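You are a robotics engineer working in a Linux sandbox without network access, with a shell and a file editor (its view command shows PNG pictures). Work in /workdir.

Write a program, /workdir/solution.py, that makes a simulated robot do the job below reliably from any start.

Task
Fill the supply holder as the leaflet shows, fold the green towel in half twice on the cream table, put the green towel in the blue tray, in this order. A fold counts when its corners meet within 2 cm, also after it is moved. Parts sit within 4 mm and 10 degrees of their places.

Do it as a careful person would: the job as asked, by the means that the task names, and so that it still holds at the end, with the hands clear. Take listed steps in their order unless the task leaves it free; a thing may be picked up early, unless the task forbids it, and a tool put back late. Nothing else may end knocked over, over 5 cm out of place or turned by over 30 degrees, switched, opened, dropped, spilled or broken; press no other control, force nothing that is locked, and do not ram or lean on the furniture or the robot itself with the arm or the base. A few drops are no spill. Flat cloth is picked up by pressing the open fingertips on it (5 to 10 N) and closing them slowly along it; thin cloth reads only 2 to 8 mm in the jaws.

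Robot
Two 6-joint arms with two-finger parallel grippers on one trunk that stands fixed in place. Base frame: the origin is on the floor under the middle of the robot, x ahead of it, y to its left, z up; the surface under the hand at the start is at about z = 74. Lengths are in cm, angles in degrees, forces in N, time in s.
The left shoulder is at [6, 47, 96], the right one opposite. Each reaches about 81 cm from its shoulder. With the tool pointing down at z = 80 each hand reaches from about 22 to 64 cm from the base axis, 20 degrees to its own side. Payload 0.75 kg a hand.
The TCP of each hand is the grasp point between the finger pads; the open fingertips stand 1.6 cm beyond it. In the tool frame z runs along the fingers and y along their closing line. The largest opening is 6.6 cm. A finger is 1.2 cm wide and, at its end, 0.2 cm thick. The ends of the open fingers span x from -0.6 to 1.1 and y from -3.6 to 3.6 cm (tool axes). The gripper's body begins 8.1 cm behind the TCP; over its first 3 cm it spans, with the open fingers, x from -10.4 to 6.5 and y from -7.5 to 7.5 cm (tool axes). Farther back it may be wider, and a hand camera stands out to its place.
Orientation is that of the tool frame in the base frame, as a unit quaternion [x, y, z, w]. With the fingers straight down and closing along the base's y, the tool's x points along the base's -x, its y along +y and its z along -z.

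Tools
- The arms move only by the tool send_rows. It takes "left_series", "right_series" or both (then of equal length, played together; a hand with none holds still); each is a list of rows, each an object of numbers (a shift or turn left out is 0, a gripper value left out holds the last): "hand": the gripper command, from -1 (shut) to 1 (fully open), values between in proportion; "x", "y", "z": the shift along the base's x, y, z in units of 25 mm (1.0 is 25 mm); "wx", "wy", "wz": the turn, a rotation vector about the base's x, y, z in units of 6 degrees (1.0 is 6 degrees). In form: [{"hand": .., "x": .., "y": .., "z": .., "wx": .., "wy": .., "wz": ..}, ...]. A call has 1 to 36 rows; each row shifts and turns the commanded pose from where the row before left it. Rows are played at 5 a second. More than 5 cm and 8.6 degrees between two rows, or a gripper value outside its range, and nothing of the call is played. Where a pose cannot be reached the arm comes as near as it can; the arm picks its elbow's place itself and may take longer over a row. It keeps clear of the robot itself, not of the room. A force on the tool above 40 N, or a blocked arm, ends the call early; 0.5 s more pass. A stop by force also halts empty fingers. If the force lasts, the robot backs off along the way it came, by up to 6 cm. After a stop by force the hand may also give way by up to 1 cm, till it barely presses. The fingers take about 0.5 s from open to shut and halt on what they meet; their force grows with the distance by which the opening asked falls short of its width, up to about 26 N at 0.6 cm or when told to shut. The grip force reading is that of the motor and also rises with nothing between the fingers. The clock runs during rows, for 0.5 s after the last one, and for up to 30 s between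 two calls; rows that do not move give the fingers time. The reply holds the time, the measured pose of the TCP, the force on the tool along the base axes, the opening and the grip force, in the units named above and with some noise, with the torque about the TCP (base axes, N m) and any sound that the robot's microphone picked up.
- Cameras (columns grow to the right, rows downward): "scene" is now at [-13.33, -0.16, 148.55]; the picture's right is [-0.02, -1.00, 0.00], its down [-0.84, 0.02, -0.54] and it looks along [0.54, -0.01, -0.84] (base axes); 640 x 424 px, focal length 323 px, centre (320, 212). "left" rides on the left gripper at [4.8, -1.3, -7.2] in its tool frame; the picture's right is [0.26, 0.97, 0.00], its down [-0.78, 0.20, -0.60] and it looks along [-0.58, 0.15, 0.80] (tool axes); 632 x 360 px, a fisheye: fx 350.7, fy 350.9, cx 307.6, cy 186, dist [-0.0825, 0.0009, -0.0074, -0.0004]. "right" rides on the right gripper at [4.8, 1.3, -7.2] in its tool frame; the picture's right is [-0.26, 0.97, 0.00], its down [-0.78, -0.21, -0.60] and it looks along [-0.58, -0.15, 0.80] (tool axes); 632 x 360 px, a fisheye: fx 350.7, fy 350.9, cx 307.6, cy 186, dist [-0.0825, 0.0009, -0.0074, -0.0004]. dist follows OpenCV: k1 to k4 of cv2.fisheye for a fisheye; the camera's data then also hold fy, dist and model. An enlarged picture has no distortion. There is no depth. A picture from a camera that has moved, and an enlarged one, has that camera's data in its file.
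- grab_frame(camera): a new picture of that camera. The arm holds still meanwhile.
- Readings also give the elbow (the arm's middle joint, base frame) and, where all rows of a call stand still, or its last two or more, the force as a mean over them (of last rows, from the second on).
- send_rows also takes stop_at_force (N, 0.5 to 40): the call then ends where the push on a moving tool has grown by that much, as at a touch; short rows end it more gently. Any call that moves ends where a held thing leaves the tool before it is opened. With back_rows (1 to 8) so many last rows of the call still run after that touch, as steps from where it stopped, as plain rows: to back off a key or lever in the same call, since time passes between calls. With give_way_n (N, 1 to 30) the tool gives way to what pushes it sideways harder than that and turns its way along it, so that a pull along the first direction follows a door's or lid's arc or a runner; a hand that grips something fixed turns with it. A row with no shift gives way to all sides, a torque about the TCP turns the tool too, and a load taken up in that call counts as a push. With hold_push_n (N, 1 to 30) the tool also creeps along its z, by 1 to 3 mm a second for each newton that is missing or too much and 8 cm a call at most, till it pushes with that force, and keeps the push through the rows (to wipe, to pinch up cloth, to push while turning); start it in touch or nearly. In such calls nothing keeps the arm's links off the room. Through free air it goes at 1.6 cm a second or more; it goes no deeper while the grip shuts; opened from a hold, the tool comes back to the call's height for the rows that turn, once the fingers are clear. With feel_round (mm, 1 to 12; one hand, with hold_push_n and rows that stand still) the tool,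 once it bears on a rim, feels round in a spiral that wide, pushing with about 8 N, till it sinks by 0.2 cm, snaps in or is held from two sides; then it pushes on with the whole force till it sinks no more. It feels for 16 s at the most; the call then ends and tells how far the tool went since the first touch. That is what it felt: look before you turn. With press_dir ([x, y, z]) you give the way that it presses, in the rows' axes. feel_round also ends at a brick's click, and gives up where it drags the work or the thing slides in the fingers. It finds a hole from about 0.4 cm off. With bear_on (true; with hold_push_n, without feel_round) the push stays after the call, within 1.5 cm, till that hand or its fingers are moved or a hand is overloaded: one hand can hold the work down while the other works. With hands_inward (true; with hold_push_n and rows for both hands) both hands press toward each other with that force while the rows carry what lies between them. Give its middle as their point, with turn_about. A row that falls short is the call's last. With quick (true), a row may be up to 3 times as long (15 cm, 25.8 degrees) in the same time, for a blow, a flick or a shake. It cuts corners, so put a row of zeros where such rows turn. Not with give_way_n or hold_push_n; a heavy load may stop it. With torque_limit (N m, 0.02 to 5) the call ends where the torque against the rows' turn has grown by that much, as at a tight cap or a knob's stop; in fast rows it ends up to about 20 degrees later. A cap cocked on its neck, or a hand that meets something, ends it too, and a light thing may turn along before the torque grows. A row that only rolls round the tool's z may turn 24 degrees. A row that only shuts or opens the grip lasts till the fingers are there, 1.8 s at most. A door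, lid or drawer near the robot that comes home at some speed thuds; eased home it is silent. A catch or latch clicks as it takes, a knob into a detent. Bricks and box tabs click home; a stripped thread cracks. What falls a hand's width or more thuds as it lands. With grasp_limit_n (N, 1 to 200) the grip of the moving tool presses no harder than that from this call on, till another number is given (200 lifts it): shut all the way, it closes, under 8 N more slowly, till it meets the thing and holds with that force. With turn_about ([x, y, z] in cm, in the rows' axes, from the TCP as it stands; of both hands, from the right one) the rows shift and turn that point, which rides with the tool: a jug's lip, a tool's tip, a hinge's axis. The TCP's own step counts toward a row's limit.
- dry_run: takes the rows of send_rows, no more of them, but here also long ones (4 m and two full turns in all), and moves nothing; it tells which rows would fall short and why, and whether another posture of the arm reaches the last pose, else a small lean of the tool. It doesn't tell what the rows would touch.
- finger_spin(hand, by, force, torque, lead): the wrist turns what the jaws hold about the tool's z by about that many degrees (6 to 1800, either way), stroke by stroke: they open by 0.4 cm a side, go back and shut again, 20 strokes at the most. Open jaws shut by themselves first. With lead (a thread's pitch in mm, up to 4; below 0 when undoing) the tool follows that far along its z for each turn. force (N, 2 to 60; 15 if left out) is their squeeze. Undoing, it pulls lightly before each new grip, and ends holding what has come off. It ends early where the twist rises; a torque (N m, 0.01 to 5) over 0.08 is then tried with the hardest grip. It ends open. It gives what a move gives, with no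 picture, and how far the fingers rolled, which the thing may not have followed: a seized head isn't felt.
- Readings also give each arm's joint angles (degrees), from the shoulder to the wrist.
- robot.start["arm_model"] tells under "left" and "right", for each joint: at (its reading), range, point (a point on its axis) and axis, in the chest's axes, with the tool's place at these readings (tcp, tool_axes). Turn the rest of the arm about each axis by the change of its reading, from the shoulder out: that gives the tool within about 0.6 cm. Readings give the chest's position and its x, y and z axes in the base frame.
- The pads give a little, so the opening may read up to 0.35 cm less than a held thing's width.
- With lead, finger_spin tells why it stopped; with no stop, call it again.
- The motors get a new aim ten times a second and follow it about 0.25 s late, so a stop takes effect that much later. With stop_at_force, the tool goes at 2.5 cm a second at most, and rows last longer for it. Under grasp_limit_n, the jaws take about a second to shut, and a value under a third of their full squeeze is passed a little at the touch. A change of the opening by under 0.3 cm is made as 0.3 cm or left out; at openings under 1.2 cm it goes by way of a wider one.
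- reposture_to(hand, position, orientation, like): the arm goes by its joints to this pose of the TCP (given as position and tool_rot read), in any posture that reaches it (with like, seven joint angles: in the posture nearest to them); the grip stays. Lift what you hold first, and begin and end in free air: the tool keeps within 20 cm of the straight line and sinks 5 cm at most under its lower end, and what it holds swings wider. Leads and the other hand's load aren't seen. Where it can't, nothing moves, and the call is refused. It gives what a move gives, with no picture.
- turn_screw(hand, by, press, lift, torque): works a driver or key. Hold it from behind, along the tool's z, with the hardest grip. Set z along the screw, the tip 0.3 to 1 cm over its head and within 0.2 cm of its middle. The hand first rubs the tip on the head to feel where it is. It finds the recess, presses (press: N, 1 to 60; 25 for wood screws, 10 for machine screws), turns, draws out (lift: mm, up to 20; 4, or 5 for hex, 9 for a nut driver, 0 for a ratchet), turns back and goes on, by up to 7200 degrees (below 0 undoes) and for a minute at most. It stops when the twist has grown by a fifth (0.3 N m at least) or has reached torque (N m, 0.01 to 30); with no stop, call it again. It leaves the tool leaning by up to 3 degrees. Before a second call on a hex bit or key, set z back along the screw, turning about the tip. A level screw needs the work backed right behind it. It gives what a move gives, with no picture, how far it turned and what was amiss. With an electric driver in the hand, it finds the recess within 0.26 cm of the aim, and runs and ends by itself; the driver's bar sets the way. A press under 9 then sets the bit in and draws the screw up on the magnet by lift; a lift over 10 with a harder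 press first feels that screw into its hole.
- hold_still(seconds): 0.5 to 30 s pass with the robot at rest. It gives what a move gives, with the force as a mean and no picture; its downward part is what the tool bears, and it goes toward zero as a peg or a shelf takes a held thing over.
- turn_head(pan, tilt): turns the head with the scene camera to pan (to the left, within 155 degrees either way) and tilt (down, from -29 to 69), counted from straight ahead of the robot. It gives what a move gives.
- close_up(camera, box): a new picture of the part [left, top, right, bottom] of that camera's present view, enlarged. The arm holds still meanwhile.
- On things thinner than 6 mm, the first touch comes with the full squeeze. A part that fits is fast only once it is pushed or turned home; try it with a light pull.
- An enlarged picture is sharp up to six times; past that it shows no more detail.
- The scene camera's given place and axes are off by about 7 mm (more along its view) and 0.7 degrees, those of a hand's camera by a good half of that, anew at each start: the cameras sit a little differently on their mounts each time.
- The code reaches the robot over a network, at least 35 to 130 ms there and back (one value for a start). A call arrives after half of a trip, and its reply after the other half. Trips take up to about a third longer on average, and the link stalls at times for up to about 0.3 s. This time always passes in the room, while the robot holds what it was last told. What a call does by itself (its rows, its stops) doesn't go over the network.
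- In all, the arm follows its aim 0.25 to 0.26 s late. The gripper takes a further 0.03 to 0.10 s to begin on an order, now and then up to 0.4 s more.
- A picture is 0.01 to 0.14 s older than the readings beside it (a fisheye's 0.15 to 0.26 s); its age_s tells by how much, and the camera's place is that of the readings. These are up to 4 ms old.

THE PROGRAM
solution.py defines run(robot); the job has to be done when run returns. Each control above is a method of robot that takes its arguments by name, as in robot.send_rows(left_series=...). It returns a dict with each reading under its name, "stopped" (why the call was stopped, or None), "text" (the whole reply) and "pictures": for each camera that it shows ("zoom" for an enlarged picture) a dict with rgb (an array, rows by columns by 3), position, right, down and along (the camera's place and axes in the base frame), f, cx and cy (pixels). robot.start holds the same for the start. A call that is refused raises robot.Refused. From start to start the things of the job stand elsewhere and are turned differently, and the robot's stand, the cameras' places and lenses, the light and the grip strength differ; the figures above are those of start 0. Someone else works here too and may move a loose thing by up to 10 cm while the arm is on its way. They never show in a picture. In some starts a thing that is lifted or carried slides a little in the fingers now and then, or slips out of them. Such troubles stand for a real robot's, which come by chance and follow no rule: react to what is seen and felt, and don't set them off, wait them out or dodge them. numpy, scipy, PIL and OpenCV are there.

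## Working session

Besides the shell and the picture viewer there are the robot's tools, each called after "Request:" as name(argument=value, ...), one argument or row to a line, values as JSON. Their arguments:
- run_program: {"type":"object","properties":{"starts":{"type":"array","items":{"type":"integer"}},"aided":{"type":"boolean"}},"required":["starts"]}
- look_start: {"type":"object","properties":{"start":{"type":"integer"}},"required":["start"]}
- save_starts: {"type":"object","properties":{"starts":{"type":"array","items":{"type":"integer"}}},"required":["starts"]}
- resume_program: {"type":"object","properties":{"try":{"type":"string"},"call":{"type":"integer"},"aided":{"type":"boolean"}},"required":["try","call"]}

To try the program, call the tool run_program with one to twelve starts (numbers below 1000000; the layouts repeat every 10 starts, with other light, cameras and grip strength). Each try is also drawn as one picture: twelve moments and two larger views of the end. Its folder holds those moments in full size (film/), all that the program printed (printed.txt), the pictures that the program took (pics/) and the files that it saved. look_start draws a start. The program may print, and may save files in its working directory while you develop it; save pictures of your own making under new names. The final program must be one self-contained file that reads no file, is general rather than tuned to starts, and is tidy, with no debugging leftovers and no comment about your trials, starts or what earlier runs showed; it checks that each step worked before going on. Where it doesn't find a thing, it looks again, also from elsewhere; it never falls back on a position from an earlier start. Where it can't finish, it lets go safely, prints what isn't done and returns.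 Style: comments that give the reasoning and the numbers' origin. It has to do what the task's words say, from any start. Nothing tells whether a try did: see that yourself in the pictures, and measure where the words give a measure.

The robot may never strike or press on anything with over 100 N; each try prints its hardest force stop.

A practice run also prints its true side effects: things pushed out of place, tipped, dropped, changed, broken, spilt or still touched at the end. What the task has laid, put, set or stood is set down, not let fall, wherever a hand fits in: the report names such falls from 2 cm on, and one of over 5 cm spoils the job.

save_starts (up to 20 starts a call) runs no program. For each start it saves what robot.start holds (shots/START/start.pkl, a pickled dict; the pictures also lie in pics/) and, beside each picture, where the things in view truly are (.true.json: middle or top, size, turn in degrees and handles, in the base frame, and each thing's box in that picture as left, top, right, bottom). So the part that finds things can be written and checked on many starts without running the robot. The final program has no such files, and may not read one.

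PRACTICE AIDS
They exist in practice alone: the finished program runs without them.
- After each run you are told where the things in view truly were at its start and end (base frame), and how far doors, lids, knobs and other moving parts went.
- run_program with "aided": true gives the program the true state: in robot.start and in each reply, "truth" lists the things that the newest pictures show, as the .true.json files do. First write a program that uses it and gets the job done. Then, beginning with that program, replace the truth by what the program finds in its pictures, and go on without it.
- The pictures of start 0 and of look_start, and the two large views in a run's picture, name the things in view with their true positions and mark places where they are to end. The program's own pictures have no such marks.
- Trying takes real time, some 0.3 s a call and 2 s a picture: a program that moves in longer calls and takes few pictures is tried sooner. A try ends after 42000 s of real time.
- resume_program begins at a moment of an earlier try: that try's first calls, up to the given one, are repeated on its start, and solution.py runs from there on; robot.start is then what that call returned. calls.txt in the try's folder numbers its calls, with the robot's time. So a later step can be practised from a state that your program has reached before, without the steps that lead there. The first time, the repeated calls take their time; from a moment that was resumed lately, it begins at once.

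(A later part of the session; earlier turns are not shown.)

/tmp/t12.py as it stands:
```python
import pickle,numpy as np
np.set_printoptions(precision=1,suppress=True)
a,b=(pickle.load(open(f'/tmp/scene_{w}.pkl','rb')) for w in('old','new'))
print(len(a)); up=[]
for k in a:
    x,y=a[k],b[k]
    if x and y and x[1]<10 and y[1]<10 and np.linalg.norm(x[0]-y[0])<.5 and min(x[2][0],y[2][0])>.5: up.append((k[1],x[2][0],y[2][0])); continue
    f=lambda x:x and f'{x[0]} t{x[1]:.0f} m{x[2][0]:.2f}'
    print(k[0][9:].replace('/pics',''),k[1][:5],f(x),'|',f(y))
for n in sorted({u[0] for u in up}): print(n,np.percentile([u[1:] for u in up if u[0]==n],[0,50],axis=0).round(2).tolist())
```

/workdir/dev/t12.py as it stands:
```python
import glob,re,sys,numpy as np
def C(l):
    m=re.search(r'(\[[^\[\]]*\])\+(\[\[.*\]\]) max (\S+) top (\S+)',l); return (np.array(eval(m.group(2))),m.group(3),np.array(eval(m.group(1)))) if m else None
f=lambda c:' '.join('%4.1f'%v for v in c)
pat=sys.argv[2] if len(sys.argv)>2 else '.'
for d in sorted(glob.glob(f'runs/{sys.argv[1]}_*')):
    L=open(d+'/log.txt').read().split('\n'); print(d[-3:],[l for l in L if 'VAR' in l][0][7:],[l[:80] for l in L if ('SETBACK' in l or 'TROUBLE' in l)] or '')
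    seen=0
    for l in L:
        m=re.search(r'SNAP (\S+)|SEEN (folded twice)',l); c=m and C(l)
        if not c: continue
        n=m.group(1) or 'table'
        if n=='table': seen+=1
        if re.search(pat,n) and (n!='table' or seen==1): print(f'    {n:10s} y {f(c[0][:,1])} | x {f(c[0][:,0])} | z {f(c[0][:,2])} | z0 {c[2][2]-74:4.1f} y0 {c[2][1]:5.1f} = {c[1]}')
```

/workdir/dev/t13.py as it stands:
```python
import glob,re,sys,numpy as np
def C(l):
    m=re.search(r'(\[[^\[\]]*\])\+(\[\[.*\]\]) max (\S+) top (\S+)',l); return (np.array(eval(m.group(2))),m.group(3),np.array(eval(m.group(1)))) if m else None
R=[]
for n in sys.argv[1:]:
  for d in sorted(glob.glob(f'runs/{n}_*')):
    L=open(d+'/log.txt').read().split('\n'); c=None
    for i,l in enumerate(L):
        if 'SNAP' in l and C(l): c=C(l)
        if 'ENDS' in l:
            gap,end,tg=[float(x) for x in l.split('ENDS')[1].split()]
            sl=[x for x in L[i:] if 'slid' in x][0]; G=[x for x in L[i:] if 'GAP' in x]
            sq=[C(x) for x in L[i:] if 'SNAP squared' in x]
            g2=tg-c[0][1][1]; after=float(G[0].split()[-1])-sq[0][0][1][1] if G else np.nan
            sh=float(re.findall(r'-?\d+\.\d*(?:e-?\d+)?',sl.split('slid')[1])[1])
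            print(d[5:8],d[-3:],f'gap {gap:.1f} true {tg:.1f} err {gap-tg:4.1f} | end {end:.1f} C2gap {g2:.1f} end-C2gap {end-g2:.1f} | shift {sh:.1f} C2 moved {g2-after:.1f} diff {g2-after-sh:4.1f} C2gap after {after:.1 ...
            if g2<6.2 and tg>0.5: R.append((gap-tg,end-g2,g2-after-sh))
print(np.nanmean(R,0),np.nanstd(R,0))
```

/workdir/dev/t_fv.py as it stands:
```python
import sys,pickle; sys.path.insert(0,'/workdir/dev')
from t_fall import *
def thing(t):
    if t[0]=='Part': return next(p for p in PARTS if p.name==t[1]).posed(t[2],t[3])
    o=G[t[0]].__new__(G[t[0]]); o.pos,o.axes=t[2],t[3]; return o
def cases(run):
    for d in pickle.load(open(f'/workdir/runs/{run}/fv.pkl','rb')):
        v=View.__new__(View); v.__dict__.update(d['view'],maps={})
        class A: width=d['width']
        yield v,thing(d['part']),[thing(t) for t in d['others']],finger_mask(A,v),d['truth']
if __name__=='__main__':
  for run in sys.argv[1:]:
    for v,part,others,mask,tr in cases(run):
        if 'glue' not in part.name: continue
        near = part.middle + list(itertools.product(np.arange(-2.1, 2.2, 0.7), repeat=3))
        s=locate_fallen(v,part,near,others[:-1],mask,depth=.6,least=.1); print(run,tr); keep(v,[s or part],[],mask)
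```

Request:
run_program(
  starts=[740,741,742,743,744,745,746,747,748,749,752,757],
  aided=true,
)

```text
start 740: the program ran to its end; ended at 301 s after 232 calls; force stops 0; side effects: none; picture: runs/114_start740/film.png
truly, at the start (base frame, cm): green wire spool middle [43.4, 43.2, 75.5], turned -92.0 degrees; red wire spool middle [40.3, 54.5, 75.5], turned -176.0 degrees; black wire spool middle [36.3, 27.5, 75.5], turned -26.0 degrees; glue bottle middle [49.8, 50.3, 77.9], turned -51.0 degrees; blue fuse jar middle [36.3, 34.7, 76.1], turned -118.0 degrees; yellow grease pot middle [34.6, 42.6, 75.6], turned 12.0 degrees; green towel middle [42.1, 2.2, 74.1], its own corners [[26.1, 21.8, 74.1], [29.5, -18.2, 74.1], [57.2, -16.9, 74.1], [53.8, 23.1, 74.1]], 100% lying open; cream table top [60.0, 1.5, 74.0], turned -90.0 degrees; towel tray top [45.0, -33.0, 74.4], turned -90.0 degrees; blue tray middle [45.0, -33.0, 75.7], turned -90.0 degrees; leaflet middle [75.4, 29.7, 87.3], turned -102.0 degrees
truly, at the end (base frame, cm): green wire spool middle [43.4, 43.2, 75.5], turned -92.0 degrees; red wire spool middle [40.3, 54.5, 75.5], turned -176.0 degrees; black wire spool middle [36.3, 27.5, 75.5], turned -26.0 degrees; glue bottle middle [49.8, 50.3, 77.9], turned -51.0 degrees; blue fuse jar middle [36.3, 34.7, 76.1], turned -118.0 degrees; yellow grease pot middle [34.6, 42.6, 75.6], turned 12.0 degrees; green towel middle [42.1, -33.1, 74.8], its own corners [[32.3, -39.3, 74.6], [32.3, -38.9, 74.9], [33.1, -39.2, 75.6], [32.3, -38.7, 74.5]], 27% lying open; cream table top [60.0, 1.5, 74.0], turned -90.0 degrees; towel tray top [45.1, -32.3, 74.4], turned -91.0 degrees; blue tray middle [45.1, -32.3, 75.7],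 turned -91.0 degrees
All done.

start 741: the program ran to its end; ended at 307 s after 232 calls; force stops 0; side effects: none; picture: runs/114_start741/film.png
truly, at the start (base frame, cm): green wire spool middle [42.2, 47.9, 75.5], turned -106.0 degrees; red wire spool middle [43.5, 39.5, 75.5], turned 169.0 degrees; black wire spool middle [41.1, 29.8, 75.5], turned 156.0 degrees; glue bottle middle [32.7, 34.9, 77.9], turned -107.0 degrees; blue fuse jar middle [29.2, 43.0, 76.1], turned 176.0 degrees; yellow grease pot middle [32.2, 53.2, 75.6], turned 138.0 degrees; green towel middle [50.4, 0.6, 74.1], its own corners [[35.0, 20.6, 74.1], [37.2, -19.4, 74.1], [64.9, -19.0, 74.1], [62.7, 21.1, 74.1]], 100% lying open; cream table top [60.0, 1.5, 74.0], turned -90.0 degrees; towel tray top [45.0, -33.0, 74.4], turned -90.0 degrees; blue tray middle [45.0, -33.0, 75.7], turned -90.0 degrees; leaflet middle [76.0, 32.2, 87.3], turned -95.0 degrees
truly, at the end (base frame, cm): green wire spool middle [42.2, 47.9, 75.5], turned -106.0 degrees; red wire spool middle [43.5, 39.5, 75.5], turned 169.0 degrees; black wire spool middle [41.1, 29.8, 75.5], turned 156.0 degrees; glue bottle middle [32.7, 34.9, 77.9], turned -107.0 degrees; blue fuse jar middle [29.2, 43.0, 76.1], turned 176.0 degrees; yellow grease pot middle [32.2, 53.2, 75.6], turned 138.0 degrees; green towel middle [42.7, -33.1, 74.8], its own corners [[32.5, -38.6, 74.6], [32.5, -38.0, 74.8], [33.2, -38.5, 75.6], [32.7, -38.2, 74.5]], 27% lying open; cream table top [60.0, 1.5, 74.0], turned -90.0 degrees; towel tray top [45.3, -32.7, 74.4], turned -92.0 degrees; blue tray middle [45.3, -32.7, 75.7], turned -92.0 degrees
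All done.

start 742: the program ran to its end; ended at 315 s after 238 calls; force stops 0; side effects: none; picture: runs/114_start742/film.png
truly, at the start (base frame, cm): green wire spool middle [55.9, 51.4, 75.5], turned 69.0 degrees; red wire spool middle [49.5, 28.3, 75.5], turned -66.0 degrees; black wire spool middle [38.4, 42.5, 75.5], turned -151.0 degrees; glue bottle middle [38.4, 33.8, 77.9], turned 65.0 degrees; blue fuse jar middle [33.7, 53.8, 76.1], turned 80.0 degrees; yellow grease pot middle [43.2, 53.1, 75.6], turned -28.0 degrees; green towel middle [51.9, 0.5, 74.1], its own corners [[34.6, 18.9, 74.1], [40.8, -20.8, 74.1], [68.3, -17.5, 74.1], [62.1, 22.1, 74.1]], 100% lying open; cream table top [65.0, 1.5, 74.0], turned -90.0 degrees; towel tray top [50.0, -33.0, 74.4], turned -90.0 degrees
truly, at the end (base frame, cm): green wire spool middle [55.9, 51.4, 75.5], turned 69.0 degrees; red wire spool middle [49.5, 28.3, 75.5], turned -66.0 degrees; black wire spool middle [38.4, 42.5, 75.5], turned -151.0 degrees; glue bottle middle [38.4, 33.8, 77.9], turned 65.0 degrees; blue fuse jar middle [33.7, 53.8, 76.1], turned 80.0 degrees; yellow grease pot middle [43.2, 53.1, 75.6], turned -28.0 degrees; green towel middle [47.5, -32.2, 74.8], its own corners [[37.2, -37.6, 74.6], [37.2, -37.3, 74.8], [38.1, -37.7, 75.8], [37.6, -37.4, 74.5]], 27% lying open; cream table top [65.0, 1.5, 74.0], turned -90.0 degrees; towel tray top [49.9, -32.6, 74.4], turned -91.0 degrees
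All done.

start 743: the program ran to its end; ended at 327 s after 238 calls; force stops 0; side effects: none; picture: runs/114_start743/film.png
truly, at the start (base frame, cm): green wire spool middle [32.6, 54.3, 75.5], turned -175.0 degrees; red wire spool middle [37.7, 35.2, 75.5], turned -91.0 degrees; black wire spool middle [39.2, 27.8, 75.5], turned 89.0 degrees; glue bottle middle [47.2, 51.1, 77.9], turned -42.0 degrees; blue fuse jar middle [44.4, 42.1, 76.1], turned -132.0 degrees; yellow grease pot middle [30.3, 42.2, 75.6], turned -99.0 degrees; green towel middle [46.2, -1.3, 74.1], its own corners [[30.3, 18.3, 74.1], [33.5, -21.7, 74.1], [61.2, -20.5, 74.1], [58.0, 19.5, 74.1]], 100% lying open; cream table top [60.0, 1.5, 74.0], turned -90.0 degrees; towel tray top [45.0, -33.0, 74.4], turned -90.0 degrees; blue tray middle [45.0, -33.0, 75.7], turned -90.0 degrees; leaflet middle [75.8, 21.1, 87.3], turned -91.0 degrees
truly, at the end (base frame, cm): green wire spool middle [32.6, 54.3, 75.5], turned -175.0 degrees; red wire spool middle [37.7, 35.2, 75.5], turned -91.0 degrees; black wire spool middle [39.2, 27.8, 75.5], turned 89.0 degrees; glue bottle middle [47.2, 51.1, 77.9], turned -42.0 degrees; blue fuse jar middle [44.4, 42.1, 76.1], turned -132.0 degrees; yellow grease pot middle [30.3, 42.2, 75.6], turned -99.0 degrees; green towel middle [42.6, -32.6, 74.8], its own corners [[32.3, -37.8, 74.6], [32.4, -37.4, 74.8], [33.0, -38.0, 75.5], [32.4, -37.4, 74.5]], 27% lying open; cream table top [60.0, 1.5, 74.0], turned -90.0 degrees; towel tray top [45.2, -32.6, 74.4], turned -92.0 degrees; blue tray middle [45.2, -32.6, 75.7], turned -92.0 degrees
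All done.

start 744: the program ran to its end; ended at 316 s after 238 calls; force stops 0; side effects: none; picture: runs/114_start744/film.png
truly, at the start (base frame, cm): green wire spool middle [44.1, 29.9, 75.5], turned 84.0 degrees; red wire spool middle [34.8, 27.6, 75.5], turned 148.0 degrees; black wire spool middle [34.0, 43.8, 75.5], turned 72.0 degrees; glue bottle middle [42.9, 53.7, 77.9], turned -149.0 degrees; blue fuse jar middle [55.1, 51.4, 76.1], turned 86.0 degrees; yellow grease pot middle [30.4, 36.1, 75.6], turned 148.0 degrees; green towel middle [47.6, -1.1, 74.1], its own corners [[31.8, 18.6, 74.1], [34.8, -21.4, 74.1], [62.5, -20.4, 74.1], [59.5, 19.6, 74.1]], 100% lying open; cream table top [60.0, 1.5, 74.0], turned -90.0 degrees; towel tray top [45.0, -33.0, 74.4], turned -90.0 degrees; blue tray middle [45.0, -33.0, 75.7], turned -90.0 degrees
truly, at the end (base frame, cm): green wire spool middle [44.1, 29.9, 75.5], turned 84.0 degrees; red wire spool middle [34.8, 27.6, 75.5], turned 148.0 degrees; black wire spool middle [34.0, 43.8, 75.5], turned 72.0 degrees; glue bottle middle [42.9, 53.7, 77.9], turned -149.0 degrees; blue fuse jar middle [55.1, 51.4, 76.1], turned 86.0 degrees; yellow grease pot middle [30.4, 36.1, 75.6], turned 148.0 degrees; green towel middle [42.7, -32.2, 74.8], its own corners [[32.5, -37.2, 74.6], [32.5, -37.1, 74.8], [33.0, -37.6, 75.4], [32.5, -37.0, 74.5]], 27% lying open; cream table top [60.0, 1.5, 74.0], turned -90.0 degrees; towel tray top [45.2, -32.3, 74.4], turned -91.0 degrees; blue tray middle [45.2, -32.3, 75.7], turned -91.0 degrees
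All done.

start 745: the program ran to its end; ended at 317 s after 232 calls; force stops 0; side effects: none; picture: runs/114_start745/film.png
truly, at the start (base frame, cm): green wire spool middle [48.8, 53.8, 75.5], turned -96.0 degrees; red wire spool middle [43.5, 30.4, 75.5], turned 112.0 degrees; black wire spool middle [36.6, 29.2, 75.5], turned -179.0 degrees; glue bottle middle [39.0, 47.2, 77.9], turned -130.0 degrees; blue fuse jar middle [27.7, 30.0, 76.1], turned -71.0 degrees; yellow grease pot middle [38.1, 39.0, 75.6], turned 31.0 degrees; green towel middle [50.7, 0.0, 74.1], its own corners [[35.8, 20.4, 74.1], [37.0, -19.7, 74.1], [64.7, -19.9, 74.1], [63.5, 20.2, 74.1]], 100% lying open; cream table top [60.0, 1.5, 74.0], turned -90.0 degrees; towel tray top [45.0, -33.0, 74.4], turned -90.0 degrees; blue tray middle [45.0, -33.0, 75.7], turned -90.0 degrees
truly, at the end (base frame, cm): green wire spool middle [48.8, 53.8, 75.5], turned -96.0 degrees; red wire spool middle [43.5, 30.4, 75.5], turned 112.0 degrees; black wire spool middle [36.6, 29.2, 75.5], turned -179.0 degrees; glue bottle middle [39.0, 47.2, 77.9], turned -130.0 degrees; blue fuse jar middle [27.7, 30.0, 76.1], turned -71.0 degrees; yellow grease pot middle [38.1, 39.0, 75.6], turned 31.0 degrees; green towel middle [42.4, -32.8, 74.8], its own corners [[32.2, -38.5, 74.6], [32.4, -38.2, 74.8], [33.0, -38.4, 75.7], [32.4, -38.2, 74.5]], 26% lying open; cream table top [60.0, 1.5, 74.0], turned -90.0 degrees; towel tray top [45.0, -32.4, 74.4], turned -92.0 degrees; blue tray middle [45.0, -32.4, 75.7], turned -92.0 degrees
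All done.

start 746: the program ran to its end; ended at 308 s after 238 calls; force stops 0; side effects: none; picture: runs/114_start746/film.png
truly, at the start (base frame, cm): green wire spool middle [37.6, 50.0, 75.5], turned 9.0 degrees; red wire spool middle [33.7, 41.1, 75.5], turned 110.0 degrees; black wire spool middle [39.0, 30.3, 75.5], turned -22.0 degrees; glue bottle middle [30.3, 33.9, 77.9], turned 122.0 degrees; blue fuse jar middle [26.6, 51.7, 76.1], turned -160.0 degrees; yellow grease pot middle [26.2, 41.6, 75.6], turned 119.0 degrees; green towel middle [43.9, 1.6, 74.1], its own corners [[30.1, 22.7, 74.1], [29.3, -17.4, 74.1], [57.0, -19.0, 74.1], [57.8, 21.1, 74.1]], 100% lying open; cream table top [55.0, 1.5, 74.0], turned -90.0 degrees; towel tray top [40.0, -33.0, 74.4], turned -90.0 degrees
truly, at the end (base frame, cm): green wire spool middle [37.6, 50.0, 75.5], turned 9.0 degrees; red wire spool middle [33.7, 41.1, 75.5], turned 110.0 degrees; black wire spool middle [39.0, 30.3, 75.5], turned -22.0 degrees; glue bottle middle [30.3, 33.9, 77.9], turned 122.0 degrees; blue fuse jar middle [26.6, 51.7, 76.1], turned -160.0 degrees; yellow grease pot middle [26.2, 41.6, 75.6], turned 119.0 degrees; green towel middle [37.5, -32.9, 74.8], its own corners [[27.5, -38.3, 74.6], [27.5, -37.4, 75.0], [28.1, -38.5, 75.9], [27.6, -38.0, 74.5]], 27% lying open; cream table top [55.0, 1.5, 74.0], turned -90.0 degrees; towel tray top [40.3, -32.6, 74.4], turned -92.0 degrees; blue tray middle [40.3, -32.6, 75.7], turned -92.0 degrees
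All done.

start 747: the program ran to its end; ended at 414 s after 311 calls; force stops 1, the hardest at 42 N; side effects: none; picture: runs/114_start747/film.png
truly, at the start (base frame, cm): green wire spool middle [46.6, 47.4, 75.5], turned 171.0 degrees; red wire spool middle [42.5, 29.0, 75.5], turned -100.0 degrees; black wire spool middle [51.5, 30.7, 75.5], turned -166.0 degrees; glue bottle middle [49.1, 37.0, 77.9], turned -175.0 degrees; blue fuse jar middle [42.7, 37.4, 76.1], turned 32.0 degrees; yellow grease pot middle [62.8, 51.9, 75.6], turned 32.0 degrees; green towel middle [52.9, -1.1, 74.1], its own corners [[37.3, 18.7, 74.1], [40.0, -21.3, 74.1], [67.6, -20.5, 74.1], [65.0, 19.5, 74.1]], 100% lying open; cream table top [70.0, 1.5, 74.0], turned -90.0 degrees; towel tray top [55.0, -33.0, 74.4], turned -90.0 degrees; blue tray middle [55.0, -33.0, 75.7], turned -90.0 degrees
truly, at the end (base frame, cm): green wire spool middle [46.6, 47.4, 75.5], turned 171.0 degrees; red wire spool middle [42.5, 29.0, 75.5], turned -100.0 degrees; black wire spool middle [51.5, 30.7, 75.5], turned -166.0 degrees; glue bottle middle [49.1, 37.0, 77.9], turned -175.0 degrees; blue fuse jar middle [42.7, 37.4, 76.1], turned 32.0 degrees; yellow grease pot middle [62.8, 51.9, 75.6], turned 32.0 degrees; green towel middle [52.1, -31.5, 74.8], its own corners [[42.3, -37.9, 74.6], [43.2, -37.3, 75.7], [43.2, -37.3, 75.9], [42.4, -37.0, 74.5]], 27% lying open; cream table top [70.0, 1.5, 74.0], turned -90.0 degrees; towel tray top [55.0, -32.3, 74.4], turned -91.0 degrees
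Setback: forced.
Setback: the towel is not in the fingers.
All done.

start 748: the program ran to its end; ended at 321 s after 235 calls; force stops 0; side effects: none; picture: runs/114_start748/film.png
truly, at the start (base frame, cm): green wire spool middle [39.7, 51.2, 75.5], turned 84.0 degrees; red wire spool middle [38.2, 42.1, 75.5], turned 133.0 degrees; black wire spool middle [41.4, 32.9, 75.5], turned 86.0 degrees; glue bottle middle [31.3, 30.3, 77.9], turned 83.0 degrees; blue fuse jar middle [29.2, 47.0, 76.1], turned -40.0 degrees; yellow grease pot middle [50.6, 53.5, 75.6], turned 106.0 degrees; green towel middle [48.8, 1.0, 74.1], its own corners [[30.9, 18.8, 74.1], [38.3, -20.6, 74.1], [65.7, -16.5, 74.1], [58.3, 22.9, 74.1]], 100% lying open; cream table top [60.0, 1.5, 74.0], turned -90.0 degrees; towel tray top [45.0, -33.0, 74.4], turned -90.0 degrees; blue tray middle [45.0, -33.0, 75.7], turned -90.0 degrees
truly, at the end (base frame, cm): green wire spool middle [39.7, 51.2, 75.5], turned 84.0 degrees; red wire spool middle [38.2, 42.1, 75.5], turned 133.0 degrees; black wire spool middle [41.4, 32.9, 75.5], turned 86.0 degrees; glue bottle middle [31.3, 30.3, 77.9], turned 83.0 degrees; blue fuse jar middle [29.2, 47.0, 76.1], turned -40.0 degrees; yellow grease pot middle [50.6, 53.5, 75.6], turned 106.0 degrees; green towel middle [43.2, -33.1, 74.8], its own corners [[32.6, -38.8, 74.6], [33.0, -38.4, 74.9], [33.5, -38.6, 75.7], [33.7, -38.4, 74.5]], 27% lying open; cream table top [60.0, 1.5, 74.0], turned -90.0 degrees; towel tray top [45.4, -32.8, 74.4], turned -91.0 degrees; blue tray middle [45.4, -32.8, 75.7], turned -91.0 degrees
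All done.

start 749: the program ran to its end; ended at 313 s after 235 calls; force stops 0; side effects: none; picture: runs/114_start749/film.png
truly, at the start (base frame, cm): green wire spool middle [34.6, 45.2, 75.5], turned -155.0 degrees; red wire spool middle [45.6, 41.2, 75.5], turned 103.0 degrees; black wire spool middle [43.0, 30.3, 75.5], turned 171.0 degrees; glue bottle middle [30.0, 38.4, 77.9], turned 22.0 degrees; blue fuse jar middle [39.7, 55.8, 76.1], turned 141.0 degrees; yellow grease pot middle [34.4, 28.7, 75.6], turned -28.0 degrees; green towel middle [44.9, -0.4, 74.1], its own corners [[27.9, 18.3, 74.1], [33.4, -21.4, 74.1], [60.9, -18.7, 74.1], [55.5, 21.0, 74.1]], 100% lying open; cream table top [60.0, 1.5, 74.0], turned -90.0 degrees; towel tray top [45.0, -33.0, 74.4], turned -90.0 degrees; blue tray middle [45.0, -33.0, 75.7], turned -90.0 degrees
truly, at the end (base frame, cm): green wire spool middle [34.6, 45.2, 75.5], turned -155.0 degrees; red wire spool middle [45.6, 41.2, 75.5], turned 103.0 degrees; black wire spool middle [43.0, 30.3, 75.5], turned 171.0 degrees; glue bottle middle [30.0, 38.4, 77.9], turned 22.0 degrees; blue fuse jar middle [39.7, 55.8, 76.1], turned 141.0 degrees; yellow grease pot middle [34.4, 28.7, 75.6], turned -28.0 degrees; green towel middle [41.9, -31.7, 74.8], its own corners [[32.4, -38.1, 74.6], [32.4, -37.7, 74.8], [33.1, -38.2, 75.0], [32.4, -37.5, 74.5]], 27% lying open; cream table top [60.0, 1.5, 74.0], turned -90.0 degrees; towel tray top [45.1, -32.3, 74.4], turned -92.0 degrees; blue tray middle [45.1, -32.3, 75.7], turned -92.0 degrees
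All done.

start 752: the program ran to its end; ended at 312 s after 235 calls; force stops 0; side effects: none; picture: runs/114_start752/film.png
truly, at the start (base frame, cm): green wire spool middle [55.9, 51.4, 75.5], turned 69.0 degrees; red wire spool middle [49.5, 28.3, 75.5], turned -66.0 degrees; black wire spool middle [38.4, 42.5, 75.5], turned -151.0 degrees; glue bottle middle [38.4, 33.8, 77.9], turned 66.0 degrees; blue fuse jar middle [33.7, 53.8, 76.1], turned 80.0 degrees; yellow grease pot middle [43.2, 53.1, 75.6], turned -28.0 degrees; green towel middle [51.9, 0.5, 74.1], its own corners [[34.6, 18.9, 74.1], [40.8, -20.7, 74.1], [68.3, -17.5, 74.1], [62.1, 22.1, 74.1]], 100% lying open; cream table top [65.0, 1.5, 74.0], turned -90.0 degrees; towel tray top [50.0, -33.0, 74.4], turned -90.0 degrees
truly, at the end (base frame, cm): green wire spool middle [55.9, 51.4, 75.5], turned 69.0 degrees; red wire spool middle [49.5, 28.3, 75.5], turned -66.0 degrees; black wire spool middle [38.4, 42.5, 75.5], turned -151.0 degrees; glue bottle middle [38.4, 33.8, 77.9], turned 66.0 degrees; blue fuse jar middle [33.7, 53.8, 76.1], turned 80.0 degrees; yellow grease pot middle [43.2, 53.1, 75.6], turned -28.0 degrees; green towel middle [47.8, -32.9, 74.8], its own corners [[37.4, -38.9, 74.6], [37.6, -38.4, 74.9], [38.4, -38.7, 75.7], [38.1, -38.6, 74.5]], 27% lying open; cream table top [65.0, 1.5, 74.0], turned -90.0 degrees; towel tray top [50.2, -32.6, 74.4], turned -91.0 degrees
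All done.

start 757: the program ran to its end; ended at 327 s after 238 calls; force stops 0; side effects: none; picture: runs/114_start757/film.png
truly, at the start (base frame, cm): green wire spool middle [46.6, 47.4, 75.5], turned 171.0 degrees; red wire spool middle [42.5, 29.0, 75.5], turned -100.0 degrees; black wire spool middle [51.5, 30.7, 75.5], turned -166.0 degrees; glue bottle middle [49.1, 37.0, 77.9], turned -175.0 degrees; blue fuse jar middle [42.7, 37.4, 76.1], turned 32.0 degrees; yellow grease pot middle [62.8, 51.9, 75.6], turned 32.0 degrees; green towel middle [52.9, -1.1, 74.1], its own corners [[37.3, 18.7, 74.1], [40.0, -21.3, 74.1], [67.6, -20.5, 74.1], [65.0, 19.5, 74.1]], 100% lying open; cream table top [70.0, 1.5, 74.0], turned -90.0 degrees; towel tray top [55.0, -33.0, 74.4], turned -90.0 degrees
truly, at the end (base frame, cm): green wire spool middle [46.6, 47.4, 75.5], turned 171.0 degrees; red wire spool middle [42.5, 29.0, 75.5], turned -100.0 degrees; black wire spool middle [51.5, 30.7, 75.5], turned -166.0 degrees; glue bottle middle [49.1, 37.0, 77.9], turned -175.0 degrees; blue fuse jar middle [42.7, 37.4, 76.1], turned 32.0 degrees; yellow grease pot middle [62.8, 51.9, 75.6], turned 32.0 degrees; green towel middle [52.4, -32.3, 74.8], its own corners [[42.6, -38.5, 74.5], [42.6, -37.8, 74.7], [43.5, -38.5, 75.7], [42.9, -38.0, 74.5]], 26% lying open; cream table top [70.0, 1.5, 74.0], turned -90.0 degrees; towel tray top [55.3, -32.4, 74.4], turned -91.0 degrees
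All done.
```

```bash
cd /workdir; python3 dev/t12.py 114 'table|dropped|drawn|squared|END'; grep -h "slid" runs/114_*/log.txt | awk '{print}' | grep -v "^$" | cut -c1-150 | awk 'NR<=60' | grep -E "\-1[0-9]\.[0-9]+ +-?0" 
```

```text
740  {'speed': 20, 'retry': 0} 
    table      y  0.3 -0.4 -1.4 | x  0.6  0.6  0.3 | z  0.2  1.4  0.0 | z0  0.1 y0  -0.5 = 1.7
    dropped    y  0.3 -0.3 -1.3 | x  0.5  0.5  0.4 | z  0.0  0.5 -0.4 | z0  0.5 y0  -9.4 = 1.7
    drawn      y -0.5 -1.5 -0.1 | x  0.3  0.1  0.6 | z  0.2  1.1 -0.2 | z0  0.7 y0 -19.1 = 2.0
    squared    y  0.0 -0.8  0.0 | x  0.3  0.0  0.5 | z  0.2  1.1 -0.2 | z0  0.7 y0 -17.5 = 1.6
    END        y  0.4  0.1  0.6 | x  0.0  0.8  0.0 | z  0.3  1.0 -0.1 | z0  0.6 y0 -39.3 = 1.4
741  {'speed': 20, 'retry': 0} 
    table      y -0.1 -0.5 -1.3 | x  0.4  0.3  0.2 | z  0.2  1.1 -0.1 | z0  0.2 y0   0.5 = 1.4
    dropped    y -0.1 -0.5 -1.2 | x  0.4  0.2  0.4 | z  0.6  0.7 -0.3 | z0  0.4 y0  -7.8 = 1.4
    drawn      y -0.7 -1.5 -0.9 | x  0.4 -0.1  0.3 | z  0.1  1.0 -0.2 | z0  0.7 y0 -18.2 = 1.8
    squared    y -0.1 -0.9 -0.3 | x  0.5  0.0  0.3 | z  0.7  1.3 -0.1 | z0  0.6 y0 -15.9 = 1.6
    END        y  0.6  0.1  0.4 | x  0.0  0.7  0.2 | z  0.2  1.0 -0.1 | z0  0.6 y0 -38.6 = 1.2
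742  {'speed': 12, 'retry': 0} 
    table      y -0.1 -0.6 -1.4 | x  0.3  0.3  0.2 | z  0.2  1.4 -0.1 | z0  0.2 y0  -1.5 = 1.7
    dropped    y -0.1 -0.5 -1.4 | x  0.3  0.3  0.2 | z  0.3  0.4 -0.4 | z0  0.5 y0  -9.1 = 1.5
    drawn      y -0.5 -1.5 -1.0 | x  0.3 -0.1  0.2 | z  0.1  1.3 -0.2 | z0  0.7 y0 -20.2 = 2.0
    squared    y  0.0 -0.9 -0.4 | x  0.3 -0.1  0.2 | z  0.2  1.4 -0.1 | z0  0.6 y0 -16.7 = 1.7
    END        y  0.3 -0.1  0.2 | x  0.0  0.9  0.4 | z  0.2  1.2 -0.1 | z0  0.6 y0 -37.6 = 1.5
743  {'speed': 20, 'retry': 0} 
    table      y -0.3 -0.7 -1.3 | x  0.2  0.1  0.3 | z  0.2  0.7 -0.1 | z0  0.2 y0   1.4 = 1.3
    dropped    y -0.3 -0.8 -1.3 | x  0.3  0.1  0.3 | z  0.5  0.6 -0.4 | z0  0.5 y0  -5.8 = 1.4
    drawn      y -0.4 -1.3 -0.5 | x  0.4 -0.2  0.4 | z  0.2  0.9 -0.2 | z0  0.7 y0 -17.3 = 1.6
    squared    y  0.0 -0.8 -0.1 | x  0.2 -0.3  0.2 | z  0.2  1.1 -0.1 | z0  0.6 y0 -13.5 = 1.5
    END        y  0.4 -0.2  0.4 | x  0.1  0.7  0.1 | z  0.2  0.9 -0.1 | z0  0.6 y0 -37.8 = 1.3
744  {'speed': 20, 'retry': 0} 
    table      y -0.5 -1.0 -1.2 | x  0.0 -0.3  0.2 | z  0.3  0.7 -0.1 | z0  0.2 y0   0.0 = 1.3
    dropped    y -0.6 -1.1 -1.2 | x  0.0 -0.4  0.2 | z  0.2  0.3 -0.3 | z0  0.4 y0  -7.9 = 1.3
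    drawn      y -0.5 -1.3 -0.6 | x  0.2 -0.4  0.2 | z  0.1  0.9 -0.2 | z0  0.7 y0 -18.6 = 1.6
    squared    y  0.0 -0.4  0.0 | x  0.0 -0.5  0.1 | z  0.3  0.9 -0.1 | z0  0.6 y0 -16.0 = 1.2
    END        y  0.1 -0.4  0.2 | x  0.0  0.5  0.0 | z  0.2  0.8 -0.1 | z0  0.6 y0 -37.2 = 1.2
745  {'speed': 12, 'retry': 0} 
    table      y -0.3 -0.8 -1.3 | x  0.4  0.3  0.1 | z  0.2  1.1 -0.1 | z0  0.2 y0   0.5 = 1.4
    dropped    y -0.4 -0.9 -1.3 | x  0.4  0.3  0.3 | z  0.5  0.7 -0.4 | z0  0.5 y0  -7.6 = 1.4
    drawn      y -0.7 -1.3 -0.6 | x  0.3  0.2  0.4 | z  0.1  1.1 -0.2 | z0  0.7 y0 -17.7 = 1.7
    squared    y -0.2 -0.8 -0.2 | x  0.2  0.1  0.3 | z  0.2  1.2 -0.1 | z0  0.6 y0 -16.4 = 1.4
    END        y  0.3  0.1  0.3 | x  0.2  0.8  0.2 | z  0.2  1.1 -0.1 | z0  0.6 y0 -38.5 = 1.4
746  {'speed': 12, 'retry': 0} 
    table      y  0.6 -0.4 -1.1 | x  1.4  1.1  0.3 | z  0.2  1.0 -0.1 | z0  0.2 y0   0.9 = 2.0
    dropped    y  0.8 -0.4 -1.0 | x  1.2  0.6  0.4 | z  0.1  0.5 -0.2 | z0  0.3 y0  -7.8 = 2.0
    drawn      y  0.1 -1.4 -0.7 | x  0.6 -0.2  0.4 | z  0.1  0.9 -0.2 | z0  0.7 y0 -17.8 = 1.9
    squared    y  0.0 -0.7 -0.1 | x  0.8 -0.1  0.4 | z  0.2  1.6 -0.1 | z0  0.6 y0 -15.1 = 1.9
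    END        y  0.9 -0.2  0.3 | x  0.0  0.6  0.1 | z  0.4  1.3 -0.1 | z0  0.6 y0 -38.3 = 1.6
747  {'speed': 20, 'retry': 1} ['[64] SETBACK forced', '[635] SETBACK the towel is not in the fingers']
    table      y -0.9 -1.2 -1.6 | x -0.1  0.2  0.6 | z  0.2  1.0 -0.1 | z0  0.2 y0   0.2 = 1.7
    dropped    y -0.9 -1.2 -1.4 | x  0.2  0.4  0.9 | z  0.1  0.7 -0.5 | z0  0.6 y0  -8.2 = 1.7
    drawn      y -2.3 -2.7 -1.1 | x  0.2  0.3  0.9 | z  0.2  1.4 -0.2 | z0  0.7 y0 -17.7 = 3.1
    squared    y -1.0 -1.1 -0.2 | x  0.4  0.4  0.9 | z  1.5  1.6 -0.1 | z0  0.6 y0 -14.9 = 2.0
    END        y  0.6  0.6  0.9 | x  0.9  0.9  0.1 | z  1.1  1.3 -0.1 | z0  0.6 y0 -37.9 = 1.7
748  {'speed': 20, 'retry': 0} 
    table      y -0.1 -0.4 -1.4 | x  0.4  0.4  0.6 | z  0.3  1.0 -0.1 | z0  0.2 y0   0.8 = 1.5
    dropped    y  0.0 -0.3 -1.3 | x  0.4  0.4  0.6 | z  0.2  0.4 -0.3 | z0  0.4 y0  -7.1 = 1.5
    drawn      y -0.6 -1.1 -1.2 | x  0.5  0.3  0.5 | z  0.2  1.2 -0.1 | z0  0.6 y0 -17.4 = 1.7
    squared    y -0.4 -0.9 -1.1 | x  0.4  0.3  0.4 | z  0.2  1.2 -0.1 | z0  0.6 y0 -14.9 = 1.5
    END        y  0.4  0.2  0.4 | x  0.4  0.9  1.1 | z  0.3  1.1 -0.1 | z0  0.6 y0 -38.8 = 1.4
749  {'speed': 12, 'retry': 0} 
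    table      y -0.3 -0.7 -1.5 | x  0.1 -0.1  0.3 | z  0.2  0.6 -0.1 | z0  0.2 y0  -0.6 = 1.5
    dropped    y -0.3 -0.8 -1.4 | x  0.1 -0.1  0.5 | z  0.3  0.4 -0.4 | z0  0.5 y0  -8.6 = 1.5
    drawn      y -0.5 -1.7 -0.3 | x  0.3 -0.2  0.6 | z  0.1  0.7 -0.2 | z0  0.7 y0 -19.6 = 1.8
    squared    y  0.0 -0.7  0.0 | x  0.2 -0.2  0.4 | z  0.2  0.4 -0.1 | z0  0.6 y0 -17.0 = 1.0
    END        y  0.4 -0.1  0.6 | x  0.0  0.7  0.0 | z  0.2  0.4 -0.1 | z0  0.6 y0 -38.1 = 1.1
752  {'speed': 20, 'retry': 0} 
    table      y -0.3 -0.6 -1.3 | x  0.4  0.5  0.1 | z  0.2  1.2 -0.1 | z0  0.2 y0   1.0 = 1.5
    dropped    y -0.3 -0.5 -1.2 | x  0.3  0.5  0.2 | z  0.4  0.7 -0.4 | z0  0.5 y0  -7.4 = 1.3
    drawn      y -0.6 -1.5 -1.0 | x  0.5  0.2  0.3 | z  0.3  1.2 -0.1 | z0  0.6 y0 -17.7 = 1.9
    squared    y -0.3 -1.2 -0.8 | x  0.4  0.1  0.2 | z  0.3  1.2 -0.1 | z0  0.6 y0 -15.3 = 1.7
    END        y  0.5  0.2  0.3 | x  0.2  1.0  0.7 | z  0.3  1.1 -0.1 | z0  0.6 y0 -38.9 = 1.5
757  {'speed': 12, 'retry': 0} 
    table      y  0.3 -0.8 -1.4 | x  0.9  0.5  0.4 | z  0.4  0.9 -0.1 | z0  0.2 y0   1.0 = 1.8
    dropped    y  0.5 -0.8 -1.2 | x  0.8  0.6  0.7 | z  0.5  0.5  0.0 | z0  0.1 y0  -8.2 = 1.8
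    drawn      y -0.5 -1.8 -1.0 | x  0.6  0.0  0.5 | z  0.4  0.7 -0.2 | z0  0.7 y0 -17.8 = 1.9
    squared    y  0.0 -0.9 -0.4 | x  0.5 -0.1  0.4 | z  0.6  0.8 -0.1 | z0  0.6 y0 -13.7 = 1.2
    END        y  0.7  0.0  0.5 | x  0.0  0.9  0.3 | z  0.2  1.2  0.0 | z0  0.5 y0 -38.5 = 1.5
[754] slid [  0.07 -14.45  -0.  ] [ 0.38  0.34 -0.  ] [3.5, 4.6, 11.5] None
[753] slid [  0.13 -15.24  -0.  ] [0.53 0.17 0.01] [3.7, 4.8, 10.2] None
[771] slid [ -0.43 -16.22  -0.  ] [ 0.56  0.15 -0.07] [4.2, 2.8, 9.9] None
[775] slid [ -0.42 -16.63  -0.  ] [0.41 0.07 0.02] [2.7, 4.2, 10.3] None
[806] slid [  0.06 -16.36  -0.  ] [ 0.26  0.43 -0.05] [2.6, 3.6, 10.3] None
[763] slid [ -0.02 -14.69  -0.  ] [0.38 0.42 0.04] [3.6, 5.5, 9.8] None
[941] slid [  0.21 -15.65  -0.  ] [0.23 0.4  0.08] [2.9, 3.3, 11.3] None
[751] slid [ -0.05 -15.48  -0.  ] [0.3  0.39 0.03] [3.5, 3.7, 9.2] None
[777] slid [  0.4  -15.06  -0.  ] [0.49 0.19 0.09] [3.0, 4.2, 10.6] None
[784] slid [ -0.46 -14.96  -0.  ] [ 0.47  0.08 -0.09] [4.1, 3.5, 10.6] None
[758] slid [  0.39 -15.33  -0.  ] [0.16 0.52 0.07] [3.6, 4.0, 10.1] None
```

```bash
cd /workdir; python3 dev/t13.py 114; grep "^\[" runs/114_start747/log.txt | grep -v "sight\|new towel" | cut -c1-300 | head -50
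```

```text
114 740 gap 3.3 true 2.1 err  1.2 | end 22.6 C2gap 3.6 end-C2gap 19.0 | shift 2.3 C2 moved 2.3 diff  0.0 C2gap after 1.3 z 1.1
114 741 gap 4.2 true 2.7 err  1.5 | end 23.8 C2gap 4.2 end-C2gap 19.6 | shift 3.2 C2 moved 2.9 diff -0.3 C2gap after 1.3 z 1.3
114 742 gap 5.5 true 3.8 err  1.7 | end 25.2 C2gap 5.3 end-C2gap 19.9 | shift 4.5 C2 moved 4.1 diff -0.4 C2gap after 1.2 z 1.4
114 743 gap 5.4 true 4.0 err  1.4 | end 24.9 C2gap 5.3 end-C2gap 19.6 | shift 4.4 C2 moved 4.3 diff -0.1 C2gap after 1.0 z 1.1
114 744 gap 4.5 true 3.0 err  1.5 | end 24.3 C2gap 4.3 end-C2gap 20.0 | shift 3.5 C2 moved 3.5 diff  0.0 C2gap after 0.8 z 0.9
114 745 gap 3.0 true 1.7 err  1.3 | end 22.3 C2gap 3.0 end-C2gap 19.3 | shift 2.0 C2 moved 1.8 diff -0.2 C2gap after 1.2 z 1.2
114 746 gap 4.6 true 3.2 err  1.4 | end 24.3 C2gap 4.6 end-C2gap 19.7 | shift 3.6 C2 moved 3.4 diff -0.2 C2gap after 1.2 z 1.6
114 747 gap 5.8 true 3.2 err  2.6 | end 24.9 C2gap 5.9 end-C2gap 19.0 | shift 4.8 C2 moved 4.4 diff -0.4 C2gap after 1.5 z 1.6
114 748 gap 3.9 true 2.9 err  1.0 | end 23.6 C2gap 4.0 end-C2gap 19.6 | shift 2.9 C2 moved 2.7 diff -0.2 C2gap after 1.3 z 1.2
114 749 gap 4.6 true 3.1 err  1.5 | end 23.8 C2gap 4.8 end-C2gap 19.0 | shift 3.6 C2 moved 3.6 diff  0.0 C2gap after 1.2 z 0.4
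114 752 gap 3.9 true 2.6 err  1.3 | end 23.5 C2gap 4.1 end-C2gap 19.4 | shift 2.9 C2 moved 2.7 diff -0.2 C2gap after 1.4 z 1.2
114 757 gap 6.3 true 4.6 err  1.7 | end 25.7 C2gap 6.4 end-C2gap 19.3 | shift 5.3 C2 moved 5.0 diff -0.3 C2gap after 1.4 z 0.8
[ 1.48878984 19.46369499 -0.17818182] [0.37706194 0.34647441 0.13663609]
[0] VAR {'speed': 20, 'retry': 1}
[14] mount left 1 None
[17] mount left 2 [-0.08 -0.15 -0.31]
[28] SEEN flat [28.6 40.4] [ 37.3  19.3  40.2 -20.9  67.9 -19.7  64.6  20.3] [37.3, 18.7, 74.1]+[[2.7, -40.0, 0.0], [30.3, -39.2, 0.0], [27.7, 0.8, 0.0]] max 49.5 top 74.2
[33] mount right 1 None
[35] mount right 2 [0.28 0.25 0.2 ]
[64] SNAP fetched 2 [37.3, 18.7, 74.1]+[[2.8, -39.9, 0.0], [30.3, -39.2, 0.0], [27.7, 0.8, 0.0]] max 49.5 top 74.2 6.6 [ 45.32 -15.78  74.53]
[64] SETBACK forced
[80] SEEN flat [28.65 40.47] [ 36.8  19.3  39.7 -20.9  67.4 -19.8  64.1  20.3] [36.8, 18.7, 74.1]+[[2.7, -40.0, 0.0], [30.4, -39.2, 0.0], [27.7, 0.9, 0.0]] max 49.6 top 74.2
[112]   level [(array([51.02, 16.76, 74.37]), array([ -0.47,  -0.66, -85.35]), [-4.4, 3.6, 10.6], [0.13, 0.2, -0.04]), (array([ 53.72, -17.27,  74.33]), array([ 0.5 ,  0.01, 94.12]), [-7.1, -3.8, 10.1], [-0.04, 0.0, -0.08])]
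[136]   shut [(array([51.32, 16.52, 74.38]), 0.24, array([ -0.32,  -1.54, -85.35])), (array([ 54.  , -17.15,  74.3 ]), 0.22, array([ 0.49, -0.64, 94.04]))]
[137] PINCH [ 2.8 -1.6  2.9 -1.7]
[148]   carried [(array([-0.22, -0.08, -1.65]), 0.24), (array([-0.17,  0.35, -1.63]), 0.22)]
[149] HANG [ 2.8 -1.4 -0.2] [ 0.1 -1.3  0.2] [0.24, 0.22]
[172]   carried [(array([0.01, 0.15, 1.26]), 0.24), (array([-0.03, -0.17,  1.09]), 0.22)]
[179]   carried [(array([ 0.12, -0.17, -0.1 ]), 0.24), (array([ 0.05, -0.  , -0.24]), 0.22)]
[191] SEEN folded once [14.98 40.37] [ 38.6  23.3  38.6 -18.   52.8 -18.5  53.1  22.1] [38.5, 22.6, 74.1]+[[-0.5, -40.2, 0.1], [-0.2, -41.2, 0.0], [0.5, -1.9, 0.0]] max 41.2 top 75.8
[255]   SHORT [('left', array([ 32.99,  37.28, 100.24]), array([32., 38., 98.])), ('right', array([ 32.56, -37.61,  99.6 ]), array([ 32., -38.,  98.]))] None t: 121.6
[258] SEEN folded once [14.77 40.24] [ 38.8  23.2  38.8 -18.1  52.7 -18.1  53.3  21.9] [38.6, 22.5, 74.1]+[[-0.3, -40.1, 0.1], [-0.1, -41.2, 0.1], [0.5, -1.9, 0.0]] max 41.2 top 75.6
[274]   level [(array([ 44.93, -16.06,  74.44]), array([ 1.63, -8.64, -1.26]), [-3.3, -2.7, 16.2], [-0.23, 0.22, -0.02])]
[274]   SW level w 6.0 tilt 1.6 in 5.15 out -0.84 F 2.8 16.2 T 0.23
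[292]   shut [(array([ 45.58, -12.87,  74.49]), 0.34, array([ 9.57, -9.32, -2.47]))]
[292]   SW end w 0.34 tilt 9.6 in 5.53 out 5.2 F 3.5 20.1 T 0.08
[318]   guide [-0.03 -0.07  0.45] [-3.8, 3.2, 11.5] back [ 0. -8.  0.]
[335]   carried [(array([-0.67,  0.2 , -1.03]), 0.32), (array([1.32, 0.2 , 0.2 ]), 0.0)]
[335]   guided [45.39 -3.81 74.65] [-4.8, 7.7, 8.7]
[351] SNAP HUNG 6 [39.6, 0.5, 74.1]+[[-0.5, -31.9, 17.0], [1.4, -32.0, 14.8], [0.6, -1.5, 0.0]] max 36.2 top 92.6 0.32 [ 44.31 -27.59  90.07]
[352] dragged 0 [39.6, 0.5, 74.1]+[[-0.5, -31.9, 17.0], [1.4, -32.0, 14.8], [0.6, -1.5, 0.0]] max 36.2 top 92.6
[352]   seen [ 39.85   1.1   38.25 -18.    52.95 -20.    54.15  -0.9 ]
[352]   turn 0.0 end [45.65  0.   74.  ]
[366]   carried [(array([ 0.1 , -0.2 , -0.22]), 0.32)]
[372]   carried [(array([-0.09, -0.04, -0.15]), 0.32)]
[372]   down [-0.09 -3.5   1.35]
[380]    tip [45.68 -3.37 74.67] [-0.6, -1.2, 8.2]
[390]    tip [46.31 -1.09 74.74] [-5.1, -7.5, 9.5] None
[396] SNAP LET 8 [40.5, 0.2, 74.2]+[[-0.1, -0.9, 0.2], [0.2, -1.4, 1.7], [0.5, -1.6, -0.1]] max 2.2 top 76.9 0.0 [ 44.81 -21.97  87.21]
[396]   before pat [42.05 -1.   74.  ] [40.5, 0.2, 74.2]+[[-0.1, -0.9, 0.2], [0.2, -1.4, 1.7], [0.5, -1.6, -0.1]] max 2.2 top 76.9
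[409]    pat [0.49 0.26 0.63] [-4.2, -5.9, 7.5]
[419] SEEN folded twice [14.92 20.44] [ 40.7   0.8  38.4 -20.1  53.5 -20.2  55.6  -1.4] [40.4, 0.2, 74.2]+[[-0.1, -0.9, 0.2], [0.2, -1.2, 1.0], [0.6, -1.6, -0.1]] max 1.7 top 76.9
[438] SNAP pressed 10 [40.4, 0.2, 74.2]+[[-0.1, -0.9, 0.2], [0.2, -1.2, 1.0], [0.6, -1.6, -0.1]] max 1.7 top 76.9 6.6 [47.38 -9.68 74.9 ]
[460] slid [-1.65 11.55  0.  ] [ 1.09  0.09 -0.02] [-3.1, -8.9, 9.4] None
[466] SEEN folded twice [14.9  20.41] [39.1 11.7 39.3 -9.4 54.2 -7.5 54.  11.4] [38.9, 11.1, 74.2]+[[0.1, -1.0, 0.2], [0.3, -1.2, 1.0], [0.8, -1.6, -0.1]] max 1.8 top 76.9
[470]  thing Tray [ 0.14 -0.63 -0.36  0.02  0.18 -0.08] 0.85 62
[473]  thing Tray [ 0.03 -0.26 -0.17  0.06 -0.01  0.06] 0.74 47
[473]   new tray 0.0
[476]   tray grip 0.27 20.9 [-0.15 -9.83  1.58] [2.3, 0.1, 6.1]
[481]   tray led 0.27 [ 0.13 -9.38  2.59] [-2.81  1.37  0.39] [-1.7, -0.7, 1.4] None
[482] SNAP led 14 [38.9, 11.1, 74.2]+[[0.1, -1.0, 0.2], [0.3, -1.2, 1.0], [0.8, -1.6, -0.1]] max 1.8 top 76.9 0.27 [ 37.12 -26.67  76.59]
[482]   true tray {'name': 'blue tray', 'centre': [46.9, -26.8, 76.4], 'size': [20.0, 26.0, 3.5], 'yaw': -180.0, 'tilt': 2, 'foot_top_z': [74.0, 78.8]}
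[486] TRAYMOVE [-0.05  0.47  0.  ] 0.4597162217066 {'name': 'blue tray', 'centre': [46.9, -26.9, 75.7], 'size': [20.0, 26.0, 3.5], 'yaw': -180.0, 'tilt': 0, 'foot_top_z': [74.0, 77.5]}
```

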